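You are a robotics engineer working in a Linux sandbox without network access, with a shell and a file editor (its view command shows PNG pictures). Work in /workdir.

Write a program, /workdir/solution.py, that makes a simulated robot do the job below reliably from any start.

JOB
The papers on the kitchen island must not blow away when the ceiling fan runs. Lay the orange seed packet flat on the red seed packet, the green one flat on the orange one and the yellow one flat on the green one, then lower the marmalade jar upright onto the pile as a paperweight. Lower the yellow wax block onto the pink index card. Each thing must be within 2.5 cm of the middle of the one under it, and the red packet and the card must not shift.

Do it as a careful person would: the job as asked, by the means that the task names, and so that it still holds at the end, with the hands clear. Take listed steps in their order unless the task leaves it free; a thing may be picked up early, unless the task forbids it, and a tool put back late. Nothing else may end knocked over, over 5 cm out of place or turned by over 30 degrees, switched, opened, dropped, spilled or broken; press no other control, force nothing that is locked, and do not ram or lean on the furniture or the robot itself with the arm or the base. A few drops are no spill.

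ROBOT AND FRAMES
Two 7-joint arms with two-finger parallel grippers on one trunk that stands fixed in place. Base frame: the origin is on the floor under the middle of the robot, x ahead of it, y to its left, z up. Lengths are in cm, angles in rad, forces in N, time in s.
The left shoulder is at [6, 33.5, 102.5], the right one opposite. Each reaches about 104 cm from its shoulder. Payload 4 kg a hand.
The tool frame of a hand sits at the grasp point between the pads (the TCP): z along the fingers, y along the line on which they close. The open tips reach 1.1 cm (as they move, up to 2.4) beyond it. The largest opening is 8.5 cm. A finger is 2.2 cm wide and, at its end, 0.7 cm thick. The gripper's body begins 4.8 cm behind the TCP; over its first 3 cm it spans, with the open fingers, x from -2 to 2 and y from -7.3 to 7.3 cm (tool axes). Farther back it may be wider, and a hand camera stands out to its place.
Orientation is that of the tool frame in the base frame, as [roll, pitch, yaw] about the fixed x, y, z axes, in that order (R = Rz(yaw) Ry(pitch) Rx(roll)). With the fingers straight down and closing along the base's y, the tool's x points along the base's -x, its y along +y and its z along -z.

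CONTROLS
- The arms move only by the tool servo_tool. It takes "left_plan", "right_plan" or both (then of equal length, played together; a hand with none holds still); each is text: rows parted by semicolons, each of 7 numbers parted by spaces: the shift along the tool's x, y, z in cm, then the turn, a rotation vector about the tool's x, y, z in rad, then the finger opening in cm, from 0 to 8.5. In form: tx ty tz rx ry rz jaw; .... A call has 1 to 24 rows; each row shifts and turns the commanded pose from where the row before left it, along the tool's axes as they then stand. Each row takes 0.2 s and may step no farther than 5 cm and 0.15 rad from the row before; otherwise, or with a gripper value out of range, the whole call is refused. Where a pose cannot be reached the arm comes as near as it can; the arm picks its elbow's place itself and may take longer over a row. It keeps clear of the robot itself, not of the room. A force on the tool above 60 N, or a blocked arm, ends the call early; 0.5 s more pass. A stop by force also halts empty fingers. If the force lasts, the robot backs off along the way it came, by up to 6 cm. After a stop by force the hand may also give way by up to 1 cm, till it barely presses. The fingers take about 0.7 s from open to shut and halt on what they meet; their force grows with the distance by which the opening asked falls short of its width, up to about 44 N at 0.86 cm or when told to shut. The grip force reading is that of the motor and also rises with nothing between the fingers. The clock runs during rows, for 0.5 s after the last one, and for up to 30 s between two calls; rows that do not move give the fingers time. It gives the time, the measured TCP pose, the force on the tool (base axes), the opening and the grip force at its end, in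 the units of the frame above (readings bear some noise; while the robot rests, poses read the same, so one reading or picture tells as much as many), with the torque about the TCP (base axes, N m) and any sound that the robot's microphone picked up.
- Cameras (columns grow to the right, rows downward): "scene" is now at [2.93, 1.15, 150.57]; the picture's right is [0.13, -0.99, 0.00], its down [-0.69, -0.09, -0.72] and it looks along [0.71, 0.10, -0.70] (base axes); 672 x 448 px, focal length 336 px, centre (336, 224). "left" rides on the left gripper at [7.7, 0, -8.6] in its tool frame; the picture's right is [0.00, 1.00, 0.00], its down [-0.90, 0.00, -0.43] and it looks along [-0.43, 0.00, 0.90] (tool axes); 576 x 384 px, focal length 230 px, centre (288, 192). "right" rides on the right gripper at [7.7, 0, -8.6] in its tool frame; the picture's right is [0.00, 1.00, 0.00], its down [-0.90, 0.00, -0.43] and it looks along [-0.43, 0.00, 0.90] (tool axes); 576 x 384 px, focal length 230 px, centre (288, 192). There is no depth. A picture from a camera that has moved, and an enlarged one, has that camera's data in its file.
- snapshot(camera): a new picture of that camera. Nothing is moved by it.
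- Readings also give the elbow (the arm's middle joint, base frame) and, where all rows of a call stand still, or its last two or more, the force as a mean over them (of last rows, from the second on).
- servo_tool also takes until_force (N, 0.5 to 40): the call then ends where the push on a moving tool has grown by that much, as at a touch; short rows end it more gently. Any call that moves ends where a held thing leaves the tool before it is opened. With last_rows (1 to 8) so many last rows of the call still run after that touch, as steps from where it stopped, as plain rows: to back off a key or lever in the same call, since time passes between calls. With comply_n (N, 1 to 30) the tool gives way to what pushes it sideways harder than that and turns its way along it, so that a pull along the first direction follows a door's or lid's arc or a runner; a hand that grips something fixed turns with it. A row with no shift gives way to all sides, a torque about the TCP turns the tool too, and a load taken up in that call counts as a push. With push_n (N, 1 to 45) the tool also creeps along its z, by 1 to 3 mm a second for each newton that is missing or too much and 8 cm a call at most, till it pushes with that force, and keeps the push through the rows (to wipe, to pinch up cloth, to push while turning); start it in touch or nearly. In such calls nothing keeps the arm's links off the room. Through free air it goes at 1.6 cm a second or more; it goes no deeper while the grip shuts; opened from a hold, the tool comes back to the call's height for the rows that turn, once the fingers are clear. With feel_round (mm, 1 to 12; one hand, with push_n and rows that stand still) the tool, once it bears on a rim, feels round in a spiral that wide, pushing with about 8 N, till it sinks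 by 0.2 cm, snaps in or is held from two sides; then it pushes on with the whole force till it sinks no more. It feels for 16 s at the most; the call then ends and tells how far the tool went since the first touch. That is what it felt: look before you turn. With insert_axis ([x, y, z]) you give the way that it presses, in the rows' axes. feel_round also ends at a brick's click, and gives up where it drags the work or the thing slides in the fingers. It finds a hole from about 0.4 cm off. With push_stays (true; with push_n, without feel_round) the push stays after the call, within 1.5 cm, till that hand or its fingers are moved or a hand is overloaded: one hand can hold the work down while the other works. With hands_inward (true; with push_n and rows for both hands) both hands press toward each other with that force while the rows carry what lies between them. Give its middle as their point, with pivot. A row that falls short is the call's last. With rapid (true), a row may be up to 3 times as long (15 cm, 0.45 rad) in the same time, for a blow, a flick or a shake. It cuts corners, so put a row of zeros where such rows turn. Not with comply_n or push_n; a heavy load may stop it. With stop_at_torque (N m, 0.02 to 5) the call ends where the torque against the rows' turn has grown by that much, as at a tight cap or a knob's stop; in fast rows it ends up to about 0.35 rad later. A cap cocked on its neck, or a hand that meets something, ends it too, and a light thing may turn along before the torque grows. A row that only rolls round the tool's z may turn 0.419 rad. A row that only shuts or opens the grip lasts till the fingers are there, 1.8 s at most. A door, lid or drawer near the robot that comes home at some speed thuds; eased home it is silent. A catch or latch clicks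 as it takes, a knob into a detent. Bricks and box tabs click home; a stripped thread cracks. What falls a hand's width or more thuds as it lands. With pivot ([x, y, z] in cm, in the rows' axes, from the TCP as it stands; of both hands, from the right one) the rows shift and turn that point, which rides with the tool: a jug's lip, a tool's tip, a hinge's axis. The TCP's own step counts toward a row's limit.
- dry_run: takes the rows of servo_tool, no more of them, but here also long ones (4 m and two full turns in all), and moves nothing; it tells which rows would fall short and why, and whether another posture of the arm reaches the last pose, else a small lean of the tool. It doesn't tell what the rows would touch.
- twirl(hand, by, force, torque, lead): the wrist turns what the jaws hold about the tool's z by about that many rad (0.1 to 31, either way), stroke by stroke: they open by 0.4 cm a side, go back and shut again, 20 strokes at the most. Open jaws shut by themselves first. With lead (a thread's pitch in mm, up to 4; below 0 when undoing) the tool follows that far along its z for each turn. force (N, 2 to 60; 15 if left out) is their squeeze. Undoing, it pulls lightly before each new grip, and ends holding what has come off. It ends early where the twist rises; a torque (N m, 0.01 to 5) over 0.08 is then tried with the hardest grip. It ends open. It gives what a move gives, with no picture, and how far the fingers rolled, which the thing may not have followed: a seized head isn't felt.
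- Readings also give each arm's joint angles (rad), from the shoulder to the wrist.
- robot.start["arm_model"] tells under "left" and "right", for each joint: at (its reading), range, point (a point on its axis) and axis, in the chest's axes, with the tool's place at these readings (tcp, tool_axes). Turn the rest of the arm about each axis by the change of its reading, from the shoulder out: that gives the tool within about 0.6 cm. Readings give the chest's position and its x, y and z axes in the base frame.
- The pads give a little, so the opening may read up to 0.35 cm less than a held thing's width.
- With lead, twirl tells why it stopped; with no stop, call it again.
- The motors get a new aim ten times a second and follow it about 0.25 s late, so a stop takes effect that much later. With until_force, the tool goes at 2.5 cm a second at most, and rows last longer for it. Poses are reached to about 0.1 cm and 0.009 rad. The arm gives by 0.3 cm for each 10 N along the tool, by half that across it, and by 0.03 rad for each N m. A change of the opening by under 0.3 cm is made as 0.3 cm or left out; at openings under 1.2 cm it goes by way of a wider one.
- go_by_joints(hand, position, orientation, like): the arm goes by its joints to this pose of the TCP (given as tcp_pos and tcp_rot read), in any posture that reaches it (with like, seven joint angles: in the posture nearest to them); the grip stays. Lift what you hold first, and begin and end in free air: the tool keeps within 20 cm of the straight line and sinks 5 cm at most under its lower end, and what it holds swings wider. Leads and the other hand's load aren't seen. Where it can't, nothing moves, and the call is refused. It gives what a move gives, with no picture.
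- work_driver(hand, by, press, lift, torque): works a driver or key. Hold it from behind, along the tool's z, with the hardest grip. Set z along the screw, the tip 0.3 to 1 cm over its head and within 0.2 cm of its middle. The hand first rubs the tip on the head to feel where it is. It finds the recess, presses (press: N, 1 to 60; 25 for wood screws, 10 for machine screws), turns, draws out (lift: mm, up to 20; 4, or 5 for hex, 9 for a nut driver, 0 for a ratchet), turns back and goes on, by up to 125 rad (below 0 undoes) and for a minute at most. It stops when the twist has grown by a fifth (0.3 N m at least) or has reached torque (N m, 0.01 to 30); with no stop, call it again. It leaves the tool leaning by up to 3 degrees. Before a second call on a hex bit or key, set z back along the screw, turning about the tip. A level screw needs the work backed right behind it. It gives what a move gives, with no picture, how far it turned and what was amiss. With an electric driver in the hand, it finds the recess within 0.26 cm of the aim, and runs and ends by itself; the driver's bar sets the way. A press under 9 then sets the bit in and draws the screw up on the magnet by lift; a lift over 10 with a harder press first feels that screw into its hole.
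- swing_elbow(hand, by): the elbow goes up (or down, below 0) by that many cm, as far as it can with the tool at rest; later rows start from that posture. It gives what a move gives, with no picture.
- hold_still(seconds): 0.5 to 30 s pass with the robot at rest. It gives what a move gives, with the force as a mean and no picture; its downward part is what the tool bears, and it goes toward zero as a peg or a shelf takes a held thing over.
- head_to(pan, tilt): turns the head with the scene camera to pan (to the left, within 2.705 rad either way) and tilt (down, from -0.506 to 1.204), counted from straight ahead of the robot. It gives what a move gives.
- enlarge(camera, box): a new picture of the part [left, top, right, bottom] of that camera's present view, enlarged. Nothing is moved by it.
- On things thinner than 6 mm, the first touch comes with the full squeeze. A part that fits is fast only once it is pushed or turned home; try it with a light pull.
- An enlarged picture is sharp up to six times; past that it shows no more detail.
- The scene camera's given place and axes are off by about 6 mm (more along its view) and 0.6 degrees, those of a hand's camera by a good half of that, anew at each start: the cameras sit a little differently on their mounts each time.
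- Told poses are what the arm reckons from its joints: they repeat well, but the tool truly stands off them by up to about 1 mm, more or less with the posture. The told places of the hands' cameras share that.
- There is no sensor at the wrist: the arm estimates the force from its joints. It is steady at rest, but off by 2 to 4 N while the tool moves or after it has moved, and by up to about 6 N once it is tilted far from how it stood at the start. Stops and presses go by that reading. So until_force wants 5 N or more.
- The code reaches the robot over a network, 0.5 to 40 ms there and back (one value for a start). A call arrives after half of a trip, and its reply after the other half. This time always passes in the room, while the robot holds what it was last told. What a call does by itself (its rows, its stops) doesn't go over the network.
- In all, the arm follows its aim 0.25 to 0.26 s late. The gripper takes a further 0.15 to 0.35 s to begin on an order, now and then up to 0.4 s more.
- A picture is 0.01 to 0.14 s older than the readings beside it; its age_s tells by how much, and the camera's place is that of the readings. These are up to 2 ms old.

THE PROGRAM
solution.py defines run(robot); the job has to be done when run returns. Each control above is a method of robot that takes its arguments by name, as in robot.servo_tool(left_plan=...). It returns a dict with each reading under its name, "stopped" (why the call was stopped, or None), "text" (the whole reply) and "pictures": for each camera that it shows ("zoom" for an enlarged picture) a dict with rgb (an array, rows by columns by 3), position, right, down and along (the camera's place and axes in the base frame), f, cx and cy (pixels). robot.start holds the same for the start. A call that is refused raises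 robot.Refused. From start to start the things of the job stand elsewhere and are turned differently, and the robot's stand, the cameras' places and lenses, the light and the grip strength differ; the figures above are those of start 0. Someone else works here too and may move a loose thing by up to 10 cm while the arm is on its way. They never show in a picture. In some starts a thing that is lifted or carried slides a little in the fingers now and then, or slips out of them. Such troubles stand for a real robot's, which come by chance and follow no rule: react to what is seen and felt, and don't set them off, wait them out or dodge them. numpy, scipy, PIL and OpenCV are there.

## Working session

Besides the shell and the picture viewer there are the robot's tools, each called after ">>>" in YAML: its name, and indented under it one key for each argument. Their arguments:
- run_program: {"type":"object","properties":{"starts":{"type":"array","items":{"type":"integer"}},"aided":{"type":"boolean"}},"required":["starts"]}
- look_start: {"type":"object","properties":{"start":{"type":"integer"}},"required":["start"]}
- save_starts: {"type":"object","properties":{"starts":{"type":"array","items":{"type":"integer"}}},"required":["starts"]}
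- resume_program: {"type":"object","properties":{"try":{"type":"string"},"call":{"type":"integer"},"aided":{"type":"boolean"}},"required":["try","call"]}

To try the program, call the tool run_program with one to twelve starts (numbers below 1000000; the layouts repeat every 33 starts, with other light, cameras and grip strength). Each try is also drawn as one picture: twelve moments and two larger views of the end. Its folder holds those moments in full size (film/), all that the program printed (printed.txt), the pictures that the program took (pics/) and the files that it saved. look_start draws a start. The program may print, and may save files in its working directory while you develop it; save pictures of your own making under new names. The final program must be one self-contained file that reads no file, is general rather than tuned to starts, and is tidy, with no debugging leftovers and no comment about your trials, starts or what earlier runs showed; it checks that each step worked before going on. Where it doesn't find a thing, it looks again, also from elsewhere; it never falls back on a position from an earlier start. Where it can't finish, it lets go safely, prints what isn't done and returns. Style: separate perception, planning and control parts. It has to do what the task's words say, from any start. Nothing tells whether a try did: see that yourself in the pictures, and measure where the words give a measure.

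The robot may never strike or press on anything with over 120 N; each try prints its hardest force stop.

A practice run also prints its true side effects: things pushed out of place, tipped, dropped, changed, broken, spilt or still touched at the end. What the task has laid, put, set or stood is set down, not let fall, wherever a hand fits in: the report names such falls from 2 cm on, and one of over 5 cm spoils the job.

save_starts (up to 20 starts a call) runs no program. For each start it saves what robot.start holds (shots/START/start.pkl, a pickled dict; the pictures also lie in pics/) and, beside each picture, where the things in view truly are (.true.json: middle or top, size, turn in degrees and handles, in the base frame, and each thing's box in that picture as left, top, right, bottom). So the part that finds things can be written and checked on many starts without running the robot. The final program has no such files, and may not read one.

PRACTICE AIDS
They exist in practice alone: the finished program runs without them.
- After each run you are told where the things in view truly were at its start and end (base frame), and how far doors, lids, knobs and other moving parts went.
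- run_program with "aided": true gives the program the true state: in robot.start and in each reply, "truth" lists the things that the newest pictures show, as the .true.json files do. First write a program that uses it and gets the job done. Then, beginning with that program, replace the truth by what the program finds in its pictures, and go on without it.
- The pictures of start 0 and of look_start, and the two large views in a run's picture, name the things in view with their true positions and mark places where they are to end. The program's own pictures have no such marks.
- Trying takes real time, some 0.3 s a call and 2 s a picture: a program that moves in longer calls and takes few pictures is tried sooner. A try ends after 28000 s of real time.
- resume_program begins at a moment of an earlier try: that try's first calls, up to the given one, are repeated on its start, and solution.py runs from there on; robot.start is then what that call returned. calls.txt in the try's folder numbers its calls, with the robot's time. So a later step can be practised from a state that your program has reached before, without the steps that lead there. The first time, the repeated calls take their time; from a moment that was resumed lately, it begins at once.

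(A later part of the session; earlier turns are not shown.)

>>> run_program:
  starts: [6013,6014,6015,6016,6017,6018,6019,6020,6021,6022,6023,6024]

```text
start 6013: the program ran to its end; ended at 257 s after 165 calls; force stops 0; side effects: none; picture: runs/039_start6013/film.png
truly, at the start (base frame, cm): carrot seed packet middle [55.2, 13.5, 88.2], turned -90.0 degrees; tomato seed packet middle [56.4, 4.2, 88.2], turned -79.0 degrees; bean seed packet middle [71.9, 28.1, 88.2], turned -90.0 degrees; corn seed packet middle [72.8, -13.6, 88.2], turned -90.0 degrees; marmalade jar middle [82.3, 19.4, 92.7], turned -175.0 degrees; beeswax block middle [75.3, -40.5, 89.3], turned -73.0 degrees; batch card middle [61.1, -19.1, 88.1], turned 68.0 degrees
truly, at the end (base frame, cm): carrot seed packet middle [56.3, 4.2, 88.6], turned -80.0 degrees; tomato seed packet middle [56.5, 4.2, 88.2], turned -79.0 degrees; bean seed packet middle [56.2, 4.4, 89.0], turned -80.0 degrees; corn seed packet middle [56.0, 4.2, 89.4], turned -80.0 degrees; marmalade jar middle [55.8, 4.2, 94.3], turned -175.0 degrees; beeswax block middle [61.1, -19.1, 89.5], turned 68.0 degrees; batch card middle [61.1, -19.1, 88.1], turned 68.0 degrees

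start 6014: the program ran to its end; ended at 238 s after 162 calls; force stops 0; side effects: none; picture: runs/039_start6014/film.png
truly, at the start (base frame, cm): carrot seed packet middle [64.9, 17.3, 88.2], turned -90.0 degrees; tomato seed packet middle [76.6, 14.2, 88.2], turned -101.0 degrees; bean seed packet middle [77.9, 35.6, 88.2], turned -90.0 degrees; corn seed packet middle [76.3, -6.9, 88.2], turned -90.0 degrees; marmalade jar middle [88.9, 11.7, 92.7], turned -37.0 degrees; beeswax block middle [75.5, -32.2, 89.3], turned -140.0 degrees; batch card middle [59.9, -29.9, 88.1], turned -110.0 degrees
truly, at the end (base frame, cm): carrot seed packet middle [76.6, 14.2, 88.6], turned -102.0 degrees; tomato seed packet middle [76.7, 14.1, 88.2], turned -101.0 degrees; bean seed packet middle [76.5, 14.3, 89.0], turned -102.0 degrees; corn seed packet middle [76.5, 14.2, 89.4], turned -102.0 degrees; marmalade jar middle [76.4, 14.3, 94.3], turned -51.0 degrees; beeswax block middle [59.9, -29.9, 89.5], turned -110.0 degrees; batch card middle [59.9, -29.9, 88.1], turned -110.0 degrees

start 6015: the program ran to its end; ended at 232 s after 162 calls; force stops 0; side effects: none; picture: runs/039_start6015/film.png
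truly, at the start (base frame, cm): carrot seed packet middle [62.1, 50.0, 88.2], turned -90.0 degrees; tomato seed packet middle [52.8, 32.9, 88.2], turned -109.0 degrees; bean seed packet middle [77.5, 35.7, 88.2], turned -90.0 degrees; corn seed packet middle [78.0, 6.0, 88.2], turned -90.0 degrees; marmalade jar middle [75.0, 24.9, 92.7], turned 99.0 degrees; beeswax block middle [72.3, -13.2, 89.3], turned 164.0 degrees; batch card middle [48.7, 0.9, 88.1], turned 75.0 degrees
truly, at the end (base frame, cm): carrot seed packet middle [52.7, 33.1, 88.6], turned -110.0 degrees; tomato seed packet middle [52.9, 32.9, 88.2], turned -109.0 degrees; bean seed packet middle [52.7, 33.0, 89.0], turned -110.0 degrees; corn seed packet middle [52.5, 33.1, 89.4], turned -111.0 degrees; marmalade jar middle [52.5, 33.2, 94.3], turned 99.0 degrees; beeswax block middle [48.7, 0.9, 89.5], turned -105.0 degrees; batch card middle [48.7, 0.9, 88.1], turned 74.0 degrees

start 6016: the program ran to its end; ended at 252 s after 164 calls; force stops 0; side effects: none; picture: runs/039_start6016/film.png
truly, at the start (base frame, cm): carrot seed packet middle [64.4, 27.6, 88.2], turned -90.0 degrees; tomato seed packet middle [65.3, 12.1, 88.2], turned -119.0 degrees; bean seed packet middle [80.6, 28.9, 88.2], turned -90.0 degrees; corn seed packet middle [70.8, -19.4, 88.2], turned -90.0 degrees; marmalade jar middle [81.3, 10.6, 92.7], turned -105.0 degrees; beeswax block middle [83.7, -26.9, 89.3], turned 40.0 degrees; batch card middle [59.9, -5.6, 88.1], turned -19.0 degrees
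truly, at the end (base frame, cm): carrot seed packet middle [65.5, 12.3, 88.6], turned -119.0 degrees; tomato seed packet middle [65.4, 12.1, 88.2], turned -119.0 degrees; bean seed packet middle [65.2, 12.3, 89.0], turned -119.0 degrees; corn seed packet middle [65.2, 12.3, 89.4], turned -90.0 degrees; marmalade jar middle [65.0, 12.4, 94.3], turned -105.0 degrees; beeswax block middle [59.8, -5.6, 89.5], turned -19.0 degrees; batch card middle [59.9, -5.6, 88.1], turned -19.0 degrees

start 6017: the program ran to its end; ended at 262 s after 167 calls; force stops 0; side effects: none; picture: runs/039_start6017/film.png
truly, at the start (base frame, cm): carrot seed packet middle [69.9, 30.5, 88.2], turned -90.0 degrees; tomato seed packet middle [77.5, 7.3, 88.2], turned -2.0 degrees; bean seed packet middle [89.4, 40.5, 88.2], turned -90.0 degrees; corn seed packet middle [91.6, -28.5, 88.2], turned -90.0 degrees; marmalade jar middle [90.0, 25.9, 92.7], turned -101.0 degrees; beeswax block middle [64.5, -23.6, 89.3], turned -6.0 degrees; batch card middle [89.5, -0.5, 88.1], turned 83.0 degrees
truly, at the end (base frame, cm): carrot seed packet middle [77.5, 7.5, 88.6], turned -120.0 degrees; tomato seed packet middle [77.5, 7.3, 88.2], turned -2.0 degrees; bean seed packet middle [77.4, 7.7, 89.0], turned -120.0 degrees; corn seed packet middle [77.3, 7.7, 89.4], turned -90.0 degrees; marmalade jar middle [77.1, 7.9, 94.3], turned -101.0 degrees; beeswax block middle [89.7, -0.5, 89.5], turned 30.0 degrees; batch card middle [89.5, -0.5, 88.1], turned 83.0 degrees

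start 6018: the program ran to its end; ended at 233 s after 159 calls; force stops 0; side effects: none; picture: runs/039_start6018/film.png
truly, at the start (base frame, cm): carrot seed packet middle [44.8, 11.5, 88.2], turned -90.0 degrees; tomato seed packet middle [50.3, -12.0, 88.2], turned -152.0 degrees; bean seed packet middle [78.8, 7.7, 88.2], turned -90.0 degrees; corn seed packet middle [66.8, -23.7, 88.2], turned -90.0 degrees; marmalade jar middle [63.8, -13.4, 92.7], turned -174.0 degrees; beeswax block middle [64.2, -45.3, 89.3], turned -114.0 degrees; batch card middle [47.9, -40.5, 88.1], turned 77.0 degrees
truly, at the end (base frame, cm): carrot seed packet middle [50.4, -11.9, 88.6], turned -153.0 degrees; tomato seed packet middle [50.4, -12.1, 88.2], turned -152.0 degrees; bean seed packet middle [50.3, -11.6, 89.0], turned -153.0 degrees; corn seed packet middle [50.3, -11.8, 89.4], turned 27.0 degrees; marmalade jar middle [50.5, -11.8, 94.3], turned -174.0 degrees; beeswax block middle [47.8, -40.6, 89.5], turned -103.0 degrees; batch card middle [47.9, -40.5, 88.1], turned 77.0 degrees

start 6019: the program ran to its end; ended at 247 s after 169 calls; force stops 0; side effects: none; picture: runs/039_start6019/film.png
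truly, at the start (base frame, cm): carrot seed packet middle [64.1, 16.6, 88.2], turned -90.0 degrees; tomato seed packet middle [50.6, -17.5, 88.2], turned 33.0 degrees; bean seed packet middle [79.6, 12.7, 88.2], turned -90.0 degrees; corn seed packet middle [84.2, -21.2, 88.2], turned -90.0 degrees; marmalade jar middle [86.9, -9.5, 92.7], turned -169.0 degrees; beeswax block middle [75.9, -34.2, 89.3], turned -166.0 degrees; batch card middle [50.6, -29.7, 88.1], turned -170.0 degrees
truly, at the end (base frame, cm): carrot seed packet middle [50.6, -17.5, 88.6], turned -146.0 degrees; tomato seed packet middle [50.7, -17.6, 88.2], turned 33.0 degrees; bean seed packet middle [50.5, -17.4, 89.0], turned -146.0 degrees; corn seed packet middle [50.5, -17.3, 89.4], turned -146.0 degrees; marmalade jar middle [50.4, -17.4, 94.3], turned -139.0 degrees; beeswax block middle [50.5, -29.6, 89.5], turned -136.0 degrees; batch card middle [50.6, -29.7, 88.1], turned -170.0 degrees

start 6020: the program ran to its end; ended at 236 s after 158 calls; force stops 0; side effects: none; picture: runs/039_start6020/film.png
truly, at the start (base frame, cm): carrot seed packet middle [28.3, 36.6, 88.2], turned -90.0 degrees; tomato seed packet middle [31.7, 12.0, 88.2], turned 107.0 degrees; bean seed packet middle [54.0, 35.0, 88.2], turned -90.0 degrees; corn seed packet middle [48.6, -7.7, 88.2], turned -90.0 degrees; marmalade jar middle [49.4, 9.3, 92.7], turned 108.0 degrees; beeswax block middle [43.0, -27.4, 89.3], turned -97.0 degrees; batch card middle [31.2, -18.4, 88.1], turned -79.0 degrees
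truly, at the end (base frame, cm): carrot seed packet middle [31.5, 12.0, 88.6], turned -74.0 degrees; tomato seed packet middle [31.8, 11.9, 88.2], turned 107.0 degrees; bean seed packet middle [31.4, 12.0, 89.0], turned -74.0 degrees; corn seed packet middle [31.3, 11.8, 89.4], turned -74.0 degrees; marmalade jar middle [31.4, 11.6, 94.3], turned 108.0 degrees; beeswax block middle [31.2, -18.4, 89.5], turned -79.0 degrees; batch card middle [31.2, -18.4, 88.1], turned -79.0 degrees

start 6021: the program ran to its end; ended at 232 s after 157 calls; force stops 0; side effects: none; picture: runs/039_start6021/film.png
truly, at the start (base frame, cm): carrot seed packet middle [55.4, 23.3, 88.2], turned -90.0 degrees; tomato seed packet middle [57.4, 6.6, 88.2], turned 48.0 degrees; bean seed packet middle [70.7, 15.9, 88.2], turned -90.0 degrees; corn seed packet middle [78.4, -27.8, 88.2], turned -90.0 degrees; marmalade jar middle [67.4, -5.9, 92.7], turned 92.0 degrees; beeswax block middle [54.2, -18.0, 89.3], turned -109.0 degrees; batch card middle [51.9, -31.1, 88.1], turned 144.0 degrees
truly, at the end (base frame, cm): carrot seed packet middle [57.4, 6.7, 88.6], turned -131.0 degrees; tomato seed packet middle [57.5, 6.6, 88.2], turned 48.0 degrees; bean seed packet middle [57.2, 6.9, 89.0], turned -131.0 degrees; corn seed packet middle [57.0, 7.1, 89.4], turned -131.0 degrees; marmalade jar middle [57.2, 7.1, 94.3], turned 92.0 degrees; beeswax block middle [51.9, -31.1, 89.5], turned 145.0 degrees; batch card middle [51.9, -31.1, 88.1], turned 144.0 degrees

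start 6022: the program ran to its end; ended at 277 s after 185 calls; force stops 0; side effects: none; picture: runs/039_start6022/film.png
truly, at the start (base frame, cm): carrot seed packet middle [78.2, 37.1, 88.2], turned -90.0 degrees; tomato seed packet middle [54.5, 33.4, 88.2], turned -155.0 degrees; bean seed packet middle [67.9, 56.3, 88.2], turned -90.0 degrees; corn seed packet middle [84.2, -7.8, 88.2], turned -90.0 degrees; marmalade jar middle [82.7, 27.0, 92.7], turned 29.0 degrees; beeswax block middle [52.4, -10.7, 89.3], turned 159.0 degrees; batch card middle [53.7, 18.2, 88.1], turned 172.0 degrees
truly, at the end (base frame, cm): carrot seed packet middle [54.5, 33.6, 88.6], turned -156.0 degrees; tomato seed packet middle [54.6, 33.4, 88.2], turned -155.0 degrees; bean seed packet middle [54.5, 33.7, 89.0], turned -156.0 degrees; corn seed packet middle [54.5, 33.7, 89.4], turned -30.0 degrees; marmalade jar middle [54.6, 33.5, 94.3], turned 29.0 degrees; beeswax block middle [53.8, 18.1, 89.5], turned 171.0 degrees; batch card middle [53.7, 18.2, 88.1], turned 172.0 degrees
Setback: the marmalade jar slid down in the fingers

start 6023: the program ran to its end; ended at 221 s after 153 calls; force stops 0; side effects: none; picture: runs/039_start6023/film.png
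truly, at the start (base frame, cm): carrot seed packet middle [73.2, 22.8, 88.2], turned -90.0 degrees; tomato seed packet middle [65.8, 9.0, 88.2], turned -55.0 degrees; bean seed packet middle [74.7, 34.8, 88.2], turned -90.0 degrees; corn seed packet middle [81.3, -3.9, 88.2], turned -90.0 degrees; marmalade jar middle [87.3, -15.2, 92.7], turned -142.0 degrees; beeswax block middle [62.7, -11.6, 89.3], turned 84.0 degrees; batch card middle [71.6, -16.7, 88.1], turned -84.0 degrees
truly, at the end (base frame, cm): carrot seed packet middle [65.9, 9.0, 88.6], turned -55.0 degrees; tomato seed packet middle [65.9, 9.0, 88.2], turned -55.0 degrees; bean seed packet middle [65.7, 8.9, 89.0], turned -55.0 degrees; corn seed packet middle [65.7, 8.8, 89.4], turned -54.0 degrees; marmalade jar middle [65.6, 8.8, 94.3], turned -142.0 degrees; beeswax block middle [71.7, -16.8, 89.5], turned 96.0 degrees; batch card middle [71.6, -16.7, 88.1], turned -84.0 degrees

start 6024: the program ran to its end; ended at 244 s after 170 calls; force stops 0; side effects: none; picture: runs/039_start6024/film.png
truly, at the start (base frame, cm): carrot seed packet middle [55.7, 43.8, 88.2], turned -90.0 degrees; tomato seed packet middle [58.0, 22.5, 88.2], turned -142.0 degrees; bean seed packet middle [71.7, 32.2, 88.2], turned -90.0 degrees; corn seed packet middle [76.9, -0.6, 88.2], turned -90.0 degrees; marmalade jar middle [81.4, 17.6, 92.7], turned 67.0 degrees; beeswax block middle [81.1, -16.1, 89.3], turned 62.0 degrees; batch card middle [64.6, 7.0, 88.1], turned 94.0 degrees
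truly, at the end (base frame, cm): carrot seed packet middle [58.1, 22.5, 88.6], turned -142.0 degrees; tomato seed packet middle [58.1, 22.5, 88.2], turned -142.0 degrees; bean seed packet middle [58.1, 22.6, 89.0], turned -143.0 degrees; corn seed packet middle [58.2, 22.8, 89.4], turned -143.0 degrees; marmalade jar middle [58.1, 22.7, 94.3], turned 67.0 degrees; beeswax block middle [64.6, 6.9, 89.5], turned 94.0 degrees; batch card middle [64.6, 7.0, 88.1], turned 94.0 degrees
```

>>> run_program:
  starts: [6025,6026,6027,6028,6029,6030,6031,6032,6033]

```text
start 6025: the program ran to its end; ended at 268 s after 191 calls; force stops 0; side effects: none; picture: runs/040_start6025/film.png
truly, at the start (base frame, cm): carrot seed packet middle [54.3, 21.4, 88.2], turned -90.0 degrees; tomato seed packet middle [42.2, 8.7, 88.2], turned -73.0 degrees; bean seed packet middle [65.8, 12.1, 88.2], turned -90.0 degrees; corn seed packet middle [48.4, -17.4, 88.2], turned -90.0 degrees; marmalade jar middle [66.7, 2.4, 92.7], turned -106.0 degrees; beeswax block middle [31.8, -37.0, 89.3], turned -179.0 degrees; batch card middle [33.3, -16.0, 88.1], turned -113.0 degrees
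truly, at the end (base frame, cm): carrot seed packet middle [42.1, 8.8, 88.6], turned -74.0 degrees; tomato seed packet middle [42.2, 8.7, 88.2], turned -73.0 degrees; bean seed packet middle [42.0, 8.7, 89.0], turned -73.0 degrees; corn seed packet middle [41.9, 8.5, 89.4], turned -73.0 degrees; marmalade jar middle [41.9, 8.5, 94.3], turned -103.0 degrees; beeswax block middle [33.4, -16.1, 89.5], turned -113.0 degrees; batch card middle [33.3, -16.0, 88.1], turned -113.0 degrees
Setback: the yellow packet slipped out of the fingers
Setback: the wax block slipped out of the fingers

start 6026: the program ran to its end; ended at 253 s after 165 calls; force stops 0; side effects: none; picture: runs/040_start6026/film.png
truly, at the start (base frame, cm): carrot seed packet middle [80.9, 35.0, 88.2], turned -90.0 degrees; tomato seed packet middle [69.0, 1.4, 88.2], turned 56.0 degrees; bean seed packet middle [67.7, 18.2, 88.2], turned -90.0 degrees; corn seed packet middle [78.1, -25.8, 88.2], turned -90.0 degrees; marmalade jar middle [85.4, 22.2, 92.7], turned -100.0 degrees; beeswax block middle [89.1, -21.8, 89.3], turned -117.0 degrees; batch card middle [69.2, -13.2, 88.1], turned -148.0 degrees
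truly, at the end (base frame, cm): carrot seed packet middle [69.1, 1.6, 88.6], turned -124.0 degrees; tomato seed packet middle [69.1, 1.4, 88.2], turned 56.0 degrees; bean seed packet middle [68.9, 1.8, 89.0], turned -124.0 degrees; corn seed packet middle [68.8, 1.8, 89.4], turned -90.0 degrees; marmalade jar middle [68.5, 1.7, 94.3], turned -103.0 degrees; beeswax block middle [69.2, -13.3, 89.5], turned -149.0 degrees; batch card middle [69.2, -13.2, 88.1], turned -148.0 degrees

start 6027: the program ran to its end; ended at 238 s after 163 calls; force stops 0; side effects: none; picture: runs/040_start6027/film.png
truly, at the start (base frame, cm): carrot seed packet middle [54.4, 8.8, 88.2], turned -90.0 degrees; tomato seed packet middle [56.4, -1.3, 88.2], turned 98.0 degrees; bean seed packet middle [76.0, 17.2, 88.2], turned -90.0 degrees; corn seed packet middle [66.7, -31.5, 88.2], turned -90.0 degrees; marmalade jar middle [78.0, -23.4, 92.7], turned -150.0 degrees; beeswax block middle [47.0, -39.1, 89.3], turned 48.0 degrees; batch card middle [45.8, -22.5, 88.1], turned -143.0 degrees
truly, at the end (base frame, cm): carrot seed packet middle [56.3, -1.3, 88.6], turned -83.0 degrees; tomato seed packet middle [56.4, -1.3, 88.2], turned 98.0 degrees; bean seed packet middle [56.1, -1.2, 89.0], turned -83.0 degrees; corn seed packet middle [55.9, -1.4, 89.4], turned -82.0 degrees; marmalade jar middle [56.0, -1.6, 94.3], turned -150.0 degrees; beeswax block middle [45.9, -22.5, 89.5], turned 38.0 degrees; batch card middle [45.8, -22.5, 88.1], turned -143.0 degrees

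start 6028: the program ran to its end; ended at 244 s after 163 calls; force stops 0; side effects: none; picture: runs/040_start6028/film.png
truly, at the start (base frame, cm): carrot seed packet middle [62.6, 27.1, 88.2], turned -90.0 degrees; tomato seed packet middle [58.6, 12.1, 88.2], turned -64.0 degrees; bean seed packet middle [91.0, 29.2, 88.2], turned -90.0 degrees; corn seed packet middle [83.5, -24.3, 88.2], turned -90.0 degrees; marmalade jar middle [88.4, 2.3, 92.7], turned 34.0 degrees; beeswax block middle [69.5, -30.1, 89.3], turned 60.0 degrees; batch card middle [60.5, -12.3, 88.1], turned -105.0 degrees
truly, at the end (base frame, cm): carrot seed packet middle [58.6, 12.0, 88.6], turned -64.0 degrees; tomato seed packet middle [58.7, 12.1, 88.2], turned -64.0 degrees; bean seed packet middle [58.6, 12.0, 89.0], turned -63.0 degrees; corn seed packet middle [58.5, 11.7, 89.4], turned -63.0 degrees; marmalade jar middle [58.4, 11.4, 94.3], turned 37.0 degrees; beeswax block middle [60.5, -12.5, 89.5], turned 75.0 degrees; batch card middle [60.5, -12.3, 88.1], turned -105.0 degrees

start 6029: the program ran to its end; ended at 374 s after 270 calls; force stops 0; side effects: none; picture: runs/040_start6029/film.png
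truly, at the start (base frame, cm): carrot seed packet middle [48.4, 25.8, 88.2], turned -90.0 degrees; tomato seed packet middle [52.6, 4.6, 88.2], turned 141.0 degrees; bean seed packet middle [60.8, 16.0, 88.2], turned -90.0 degrees; corn seed packet middle [71.9, -30.3, 88.2], turned -90.0 degrees; marmalade jar middle [78.5, -14.4, 92.7], turned -175.0 degrees; beeswax block middle [65.1, -15.5, 89.3], turned 108.0 degrees; batch card middle [48.8, -24.7, 88.1], turned -46.0 degrees
truly, at the end (base frame, cm): carrot seed packet middle [52.3, 4.4, 88.6], turned -38.0 degrees; tomato seed packet middle [52.8, 4.6, 88.2], turned 142.0 degrees; bean seed packet middle [52.2, 4.3, 89.0], turned -38.0 degrees; corn seed packet middle [52.0, 3.9, 89.4], turned -37.0 degrees; marmalade jar middle [51.8, 3.9, 94.3], turned -175.0 degrees; beeswax block middle [48.8, -24.7, 89.5], turned 134.0 degrees; batch card middle [48.8, -24.7, 88.1], turned -46.0 degrees
Setback: the green packet slipped out of the fingers
Setback: the yellow packet slipped out of the fingers
Setback: something that was in place has moved

start 6030: the program ran to its end; ended at 207 s after 150 calls; force stops 0; side effects: none; picture: runs/040_start6030/film.png
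truly, at the start (base frame, cm): carrot seed packet middle [57.3, 36.1, 88.2], turned -90.0 degrees; tomato seed packet middle [53.4, 26.9, 88.2], turned -100.0 degrees; bean seed packet middle [80.1, 35.7, 88.2], turned -90.0 degrees; corn seed packet middle [77.3, 5.0, 88.2], turned -90.0 degrees; marmalade jar middle [71.9, 20.9, 92.7], turned -50.0 degrees; beeswax block middle [73.9, -9.0, 89.3], turned 47.0 degrees; batch card middle [58.5, 0.9, 88.1], turned -82.0 degrees
truly, at the end (base frame, cm): carrot seed packet middle [53.5, 26.9, 88.6], turned -100.0 degrees; tomato seed packet middle [53.5, 26.9, 88.2], turned -100.0 degrees; bean seed packet middle [53.4, 27.0, 89.0], turned -100.0 degrees; corn seed packet middle [53.1, 27.1, 89.4], turned -100.0 degrees; marmalade jar middle [53.2, 27.0, 94.3], turned -50.0 degrees; beeswax block middle [58.5, 0.9, 89.5], turned 98.0 degrees; batch card middle [58.5, 0.9, 88.1], turned -82.0 degrees

start 6031: the program ran to its end; ended at 310 s after 213 calls; force stops 0; side effects: none; picture: runs/040_start6031/film.png
truly, at the start (base frame, cm): carrot seed packet middle [43.3, 29.9, 88.2], turned -90.0 degrees; tomato seed packet middle [35.6, 8.5, 88.2], turned 91.0 degrees; bean seed packet middle [54.8, 12.0, 88.2], turned -90.0 degrees; corn seed packet middle [37.5, -3.8, 88.2], turned -90.0 degrees; marmalade jar middle [41.9, 19.2, 92.7], turned 77.0 degrees; beeswax block middle [49.5, -31.3, 89.3], turned -57.0 degrees; batch card middle [30.8, -26.9, 88.1], turned 88.0 degrees
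truly, at the end (base frame, cm): carrot seed packet middle [36.0, 8.3, 88.6], turned -135.0 degrees; tomato seed packet middle [35.6, 8.4, 88.2], turned 91.0 degrees; bean seed packet middle [35.9, 8.4, 89.0], turned -150.0 degrees; corn seed packet middle [35.7, 8.5, 89.4], turned -150.0 degrees; marmalade jar middle [35.7, 8.2, 94.3], turned 92.0 degrees; beeswax block middle [30.8, -26.8, 89.5], turned -93.0 degrees; batch card middle [30.8, -26.9, 88.1], turned 88.0 degrees
Setback: the yellow packet is not to be seen where it was

start 6032: the program ran to its end; ended at 233 s after 155 calls; force stops 0; side effects: none; picture: runs/040_start6032/film.png
truly, at the start (base frame, cm): carrot seed packet middle [65.7, 28.7, 88.2], turned -90.0 degrees; tomato seed packet middle [57.5, 6.9, 88.2], turned -7.0 degrees; bean seed packet middle [78.3, 21.8, 88.2], turned -90.0 degrees; corn seed packet middle [77.3, -28.0, 88.2], turned -90.0 degrees; marmalade jar middle [69.0, 4.9, 92.7], turned -74.0 degrees; beeswax block middle [48.4, -26.0, 89.3], turned 69.0 degrees; batch card middle [63.4, -17.7, 88.1], turned -157.0 degrees
truly, at the end (base frame, cm): carrot seed packet middle [57.6, 6.9, 88.6], turned -45.0 degrees; tomato seed packet middle [57.6, 6.9, 88.2], turned -7.0 degrees; bean seed packet middle [57.4, 6.8, 89.0], turned -45.0 degrees; corn seed packet middle [57.3, 6.7, 89.4], turned -45.0 degrees; marmalade jar middle [57.2, 6.5, 94.3], turned -78.0 degrees; beeswax block middle [63.2, -17.8, 89.5], turned 22.0 degrees; batch card middle [63.4, -17.7, 88.1], turned -157.0 degrees

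start 6033: the program ran to its end; ended at 247 s after 167 calls; force stops 0; side effects: none; picture: runs/040_start6033/film.png
truly, at the start (base frame, cm): carrot seed packet middle [59.0, 21.7, 88.2], turned -90.0 degrees; tomato seed packet middle [56.7, -1.1, 88.2], turned 164.0 degrees; bean seed packet middle [72.6, 30.1, 88.2], turned -90.0 degrees; corn seed packet middle [82.4, -14.1, 88.2], turned -90.0 degrees; marmalade jar middle [82.6, 2.4, 92.7], turned 127.0 degrees; beeswax block middle [58.7, -19.1, 89.3], turned 149.0 degrees; batch card middle [70.5, -1.5, 88.1], turned -81.0 degrees
truly, at the end (base frame, cm): carrot seed packet middle [56.8, -1.0, 88.6], turned 164.0 degrees; tomato seed packet middle [56.8, -1.2, 88.2], turned 164.0 degrees; bean seed packet middle [56.8, -0.9, 89.0], turned 164.0 degrees; corn seed packet middle [56.8, -0.9, 89.4], turned -16.0 degrees; marmalade jar middle [56.8, -0.8, 94.3], turned 127.0 degrees; beeswax block middle [70.5, -1.4, 89.5], turned 99.0 degrees; batch card middle [70.5, -1.5, 88.1], turned -81.0 degrees
```

```bash
cd /workdir && cmp solution.py tmp/final_v6.py && cmp solution.py runs/040_start6033/solution.py && echo "same as validated"; cat runs/038_*/printed.txt runs/039_*/printed.txt runs/040_*/printed.txt | sort | uniq -c; echo "tries with slips:"; grep -l "slipped\|slid down" runs/038_*/printed.txt runs/039_*/printed.txt runs/040_*/printed.txt | wc -l; ls -d runs/038_* runs/039_* runs/040_* | wc -l
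```

```text
same as validated
      1 Setback: something that was in place has moved
      4 Setback: the green packet slipped out of the fingers
      1 Setback: the marmalade jar slid down in the fingers
      3 Setback: the orange packet slipped out of the fingers
      1 Setback: the wax block slipped out of the fingers
      1 Setback: the yellow packet is not to be seen where it was
      3 Setback: the yellow packet slipped out of the fingers
tries with slips:
7
33
```

View /workdir/runs/040_start6029/film.png

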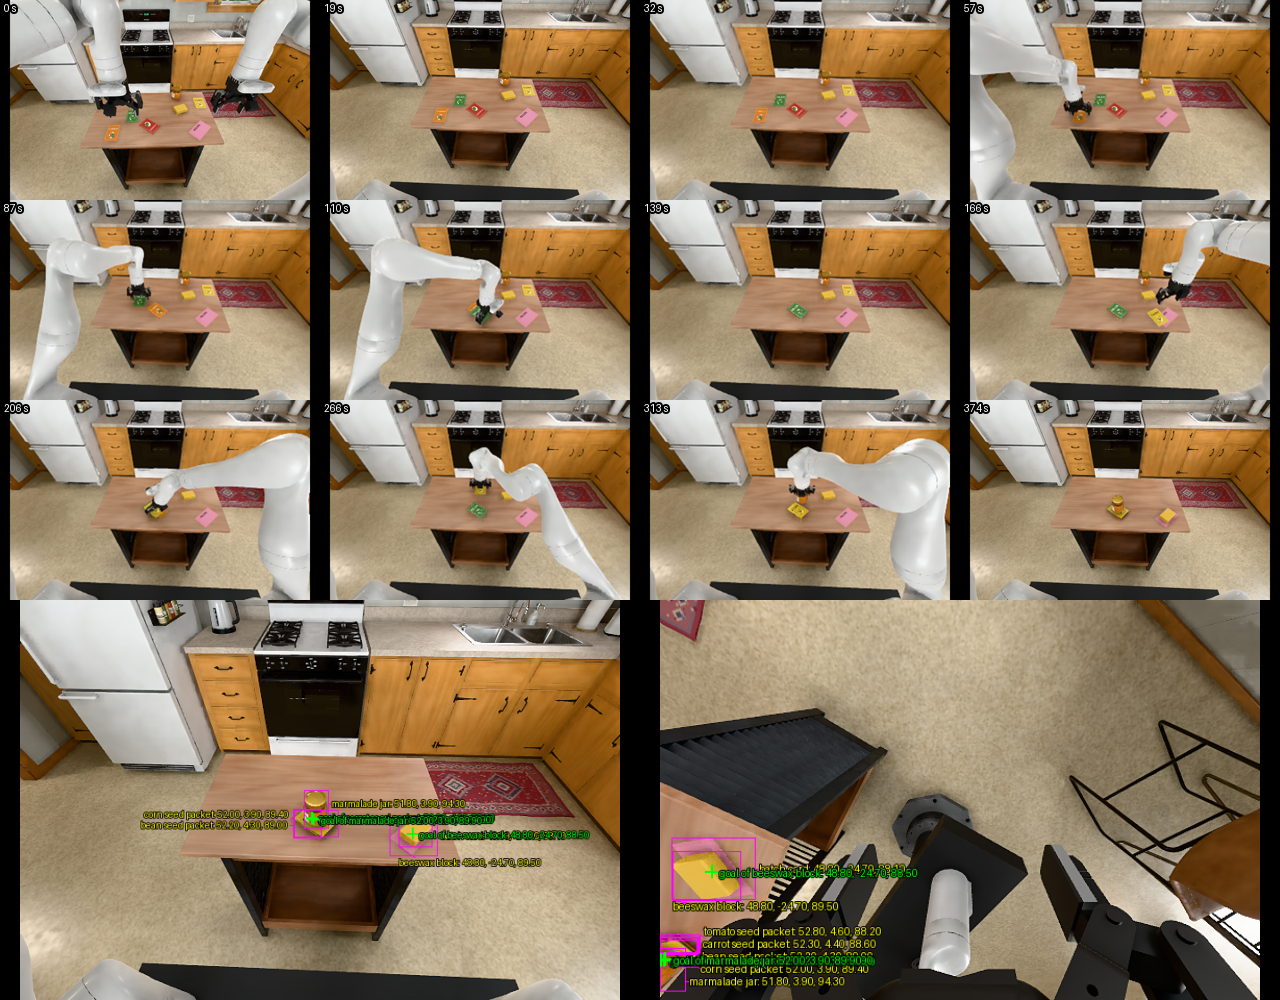

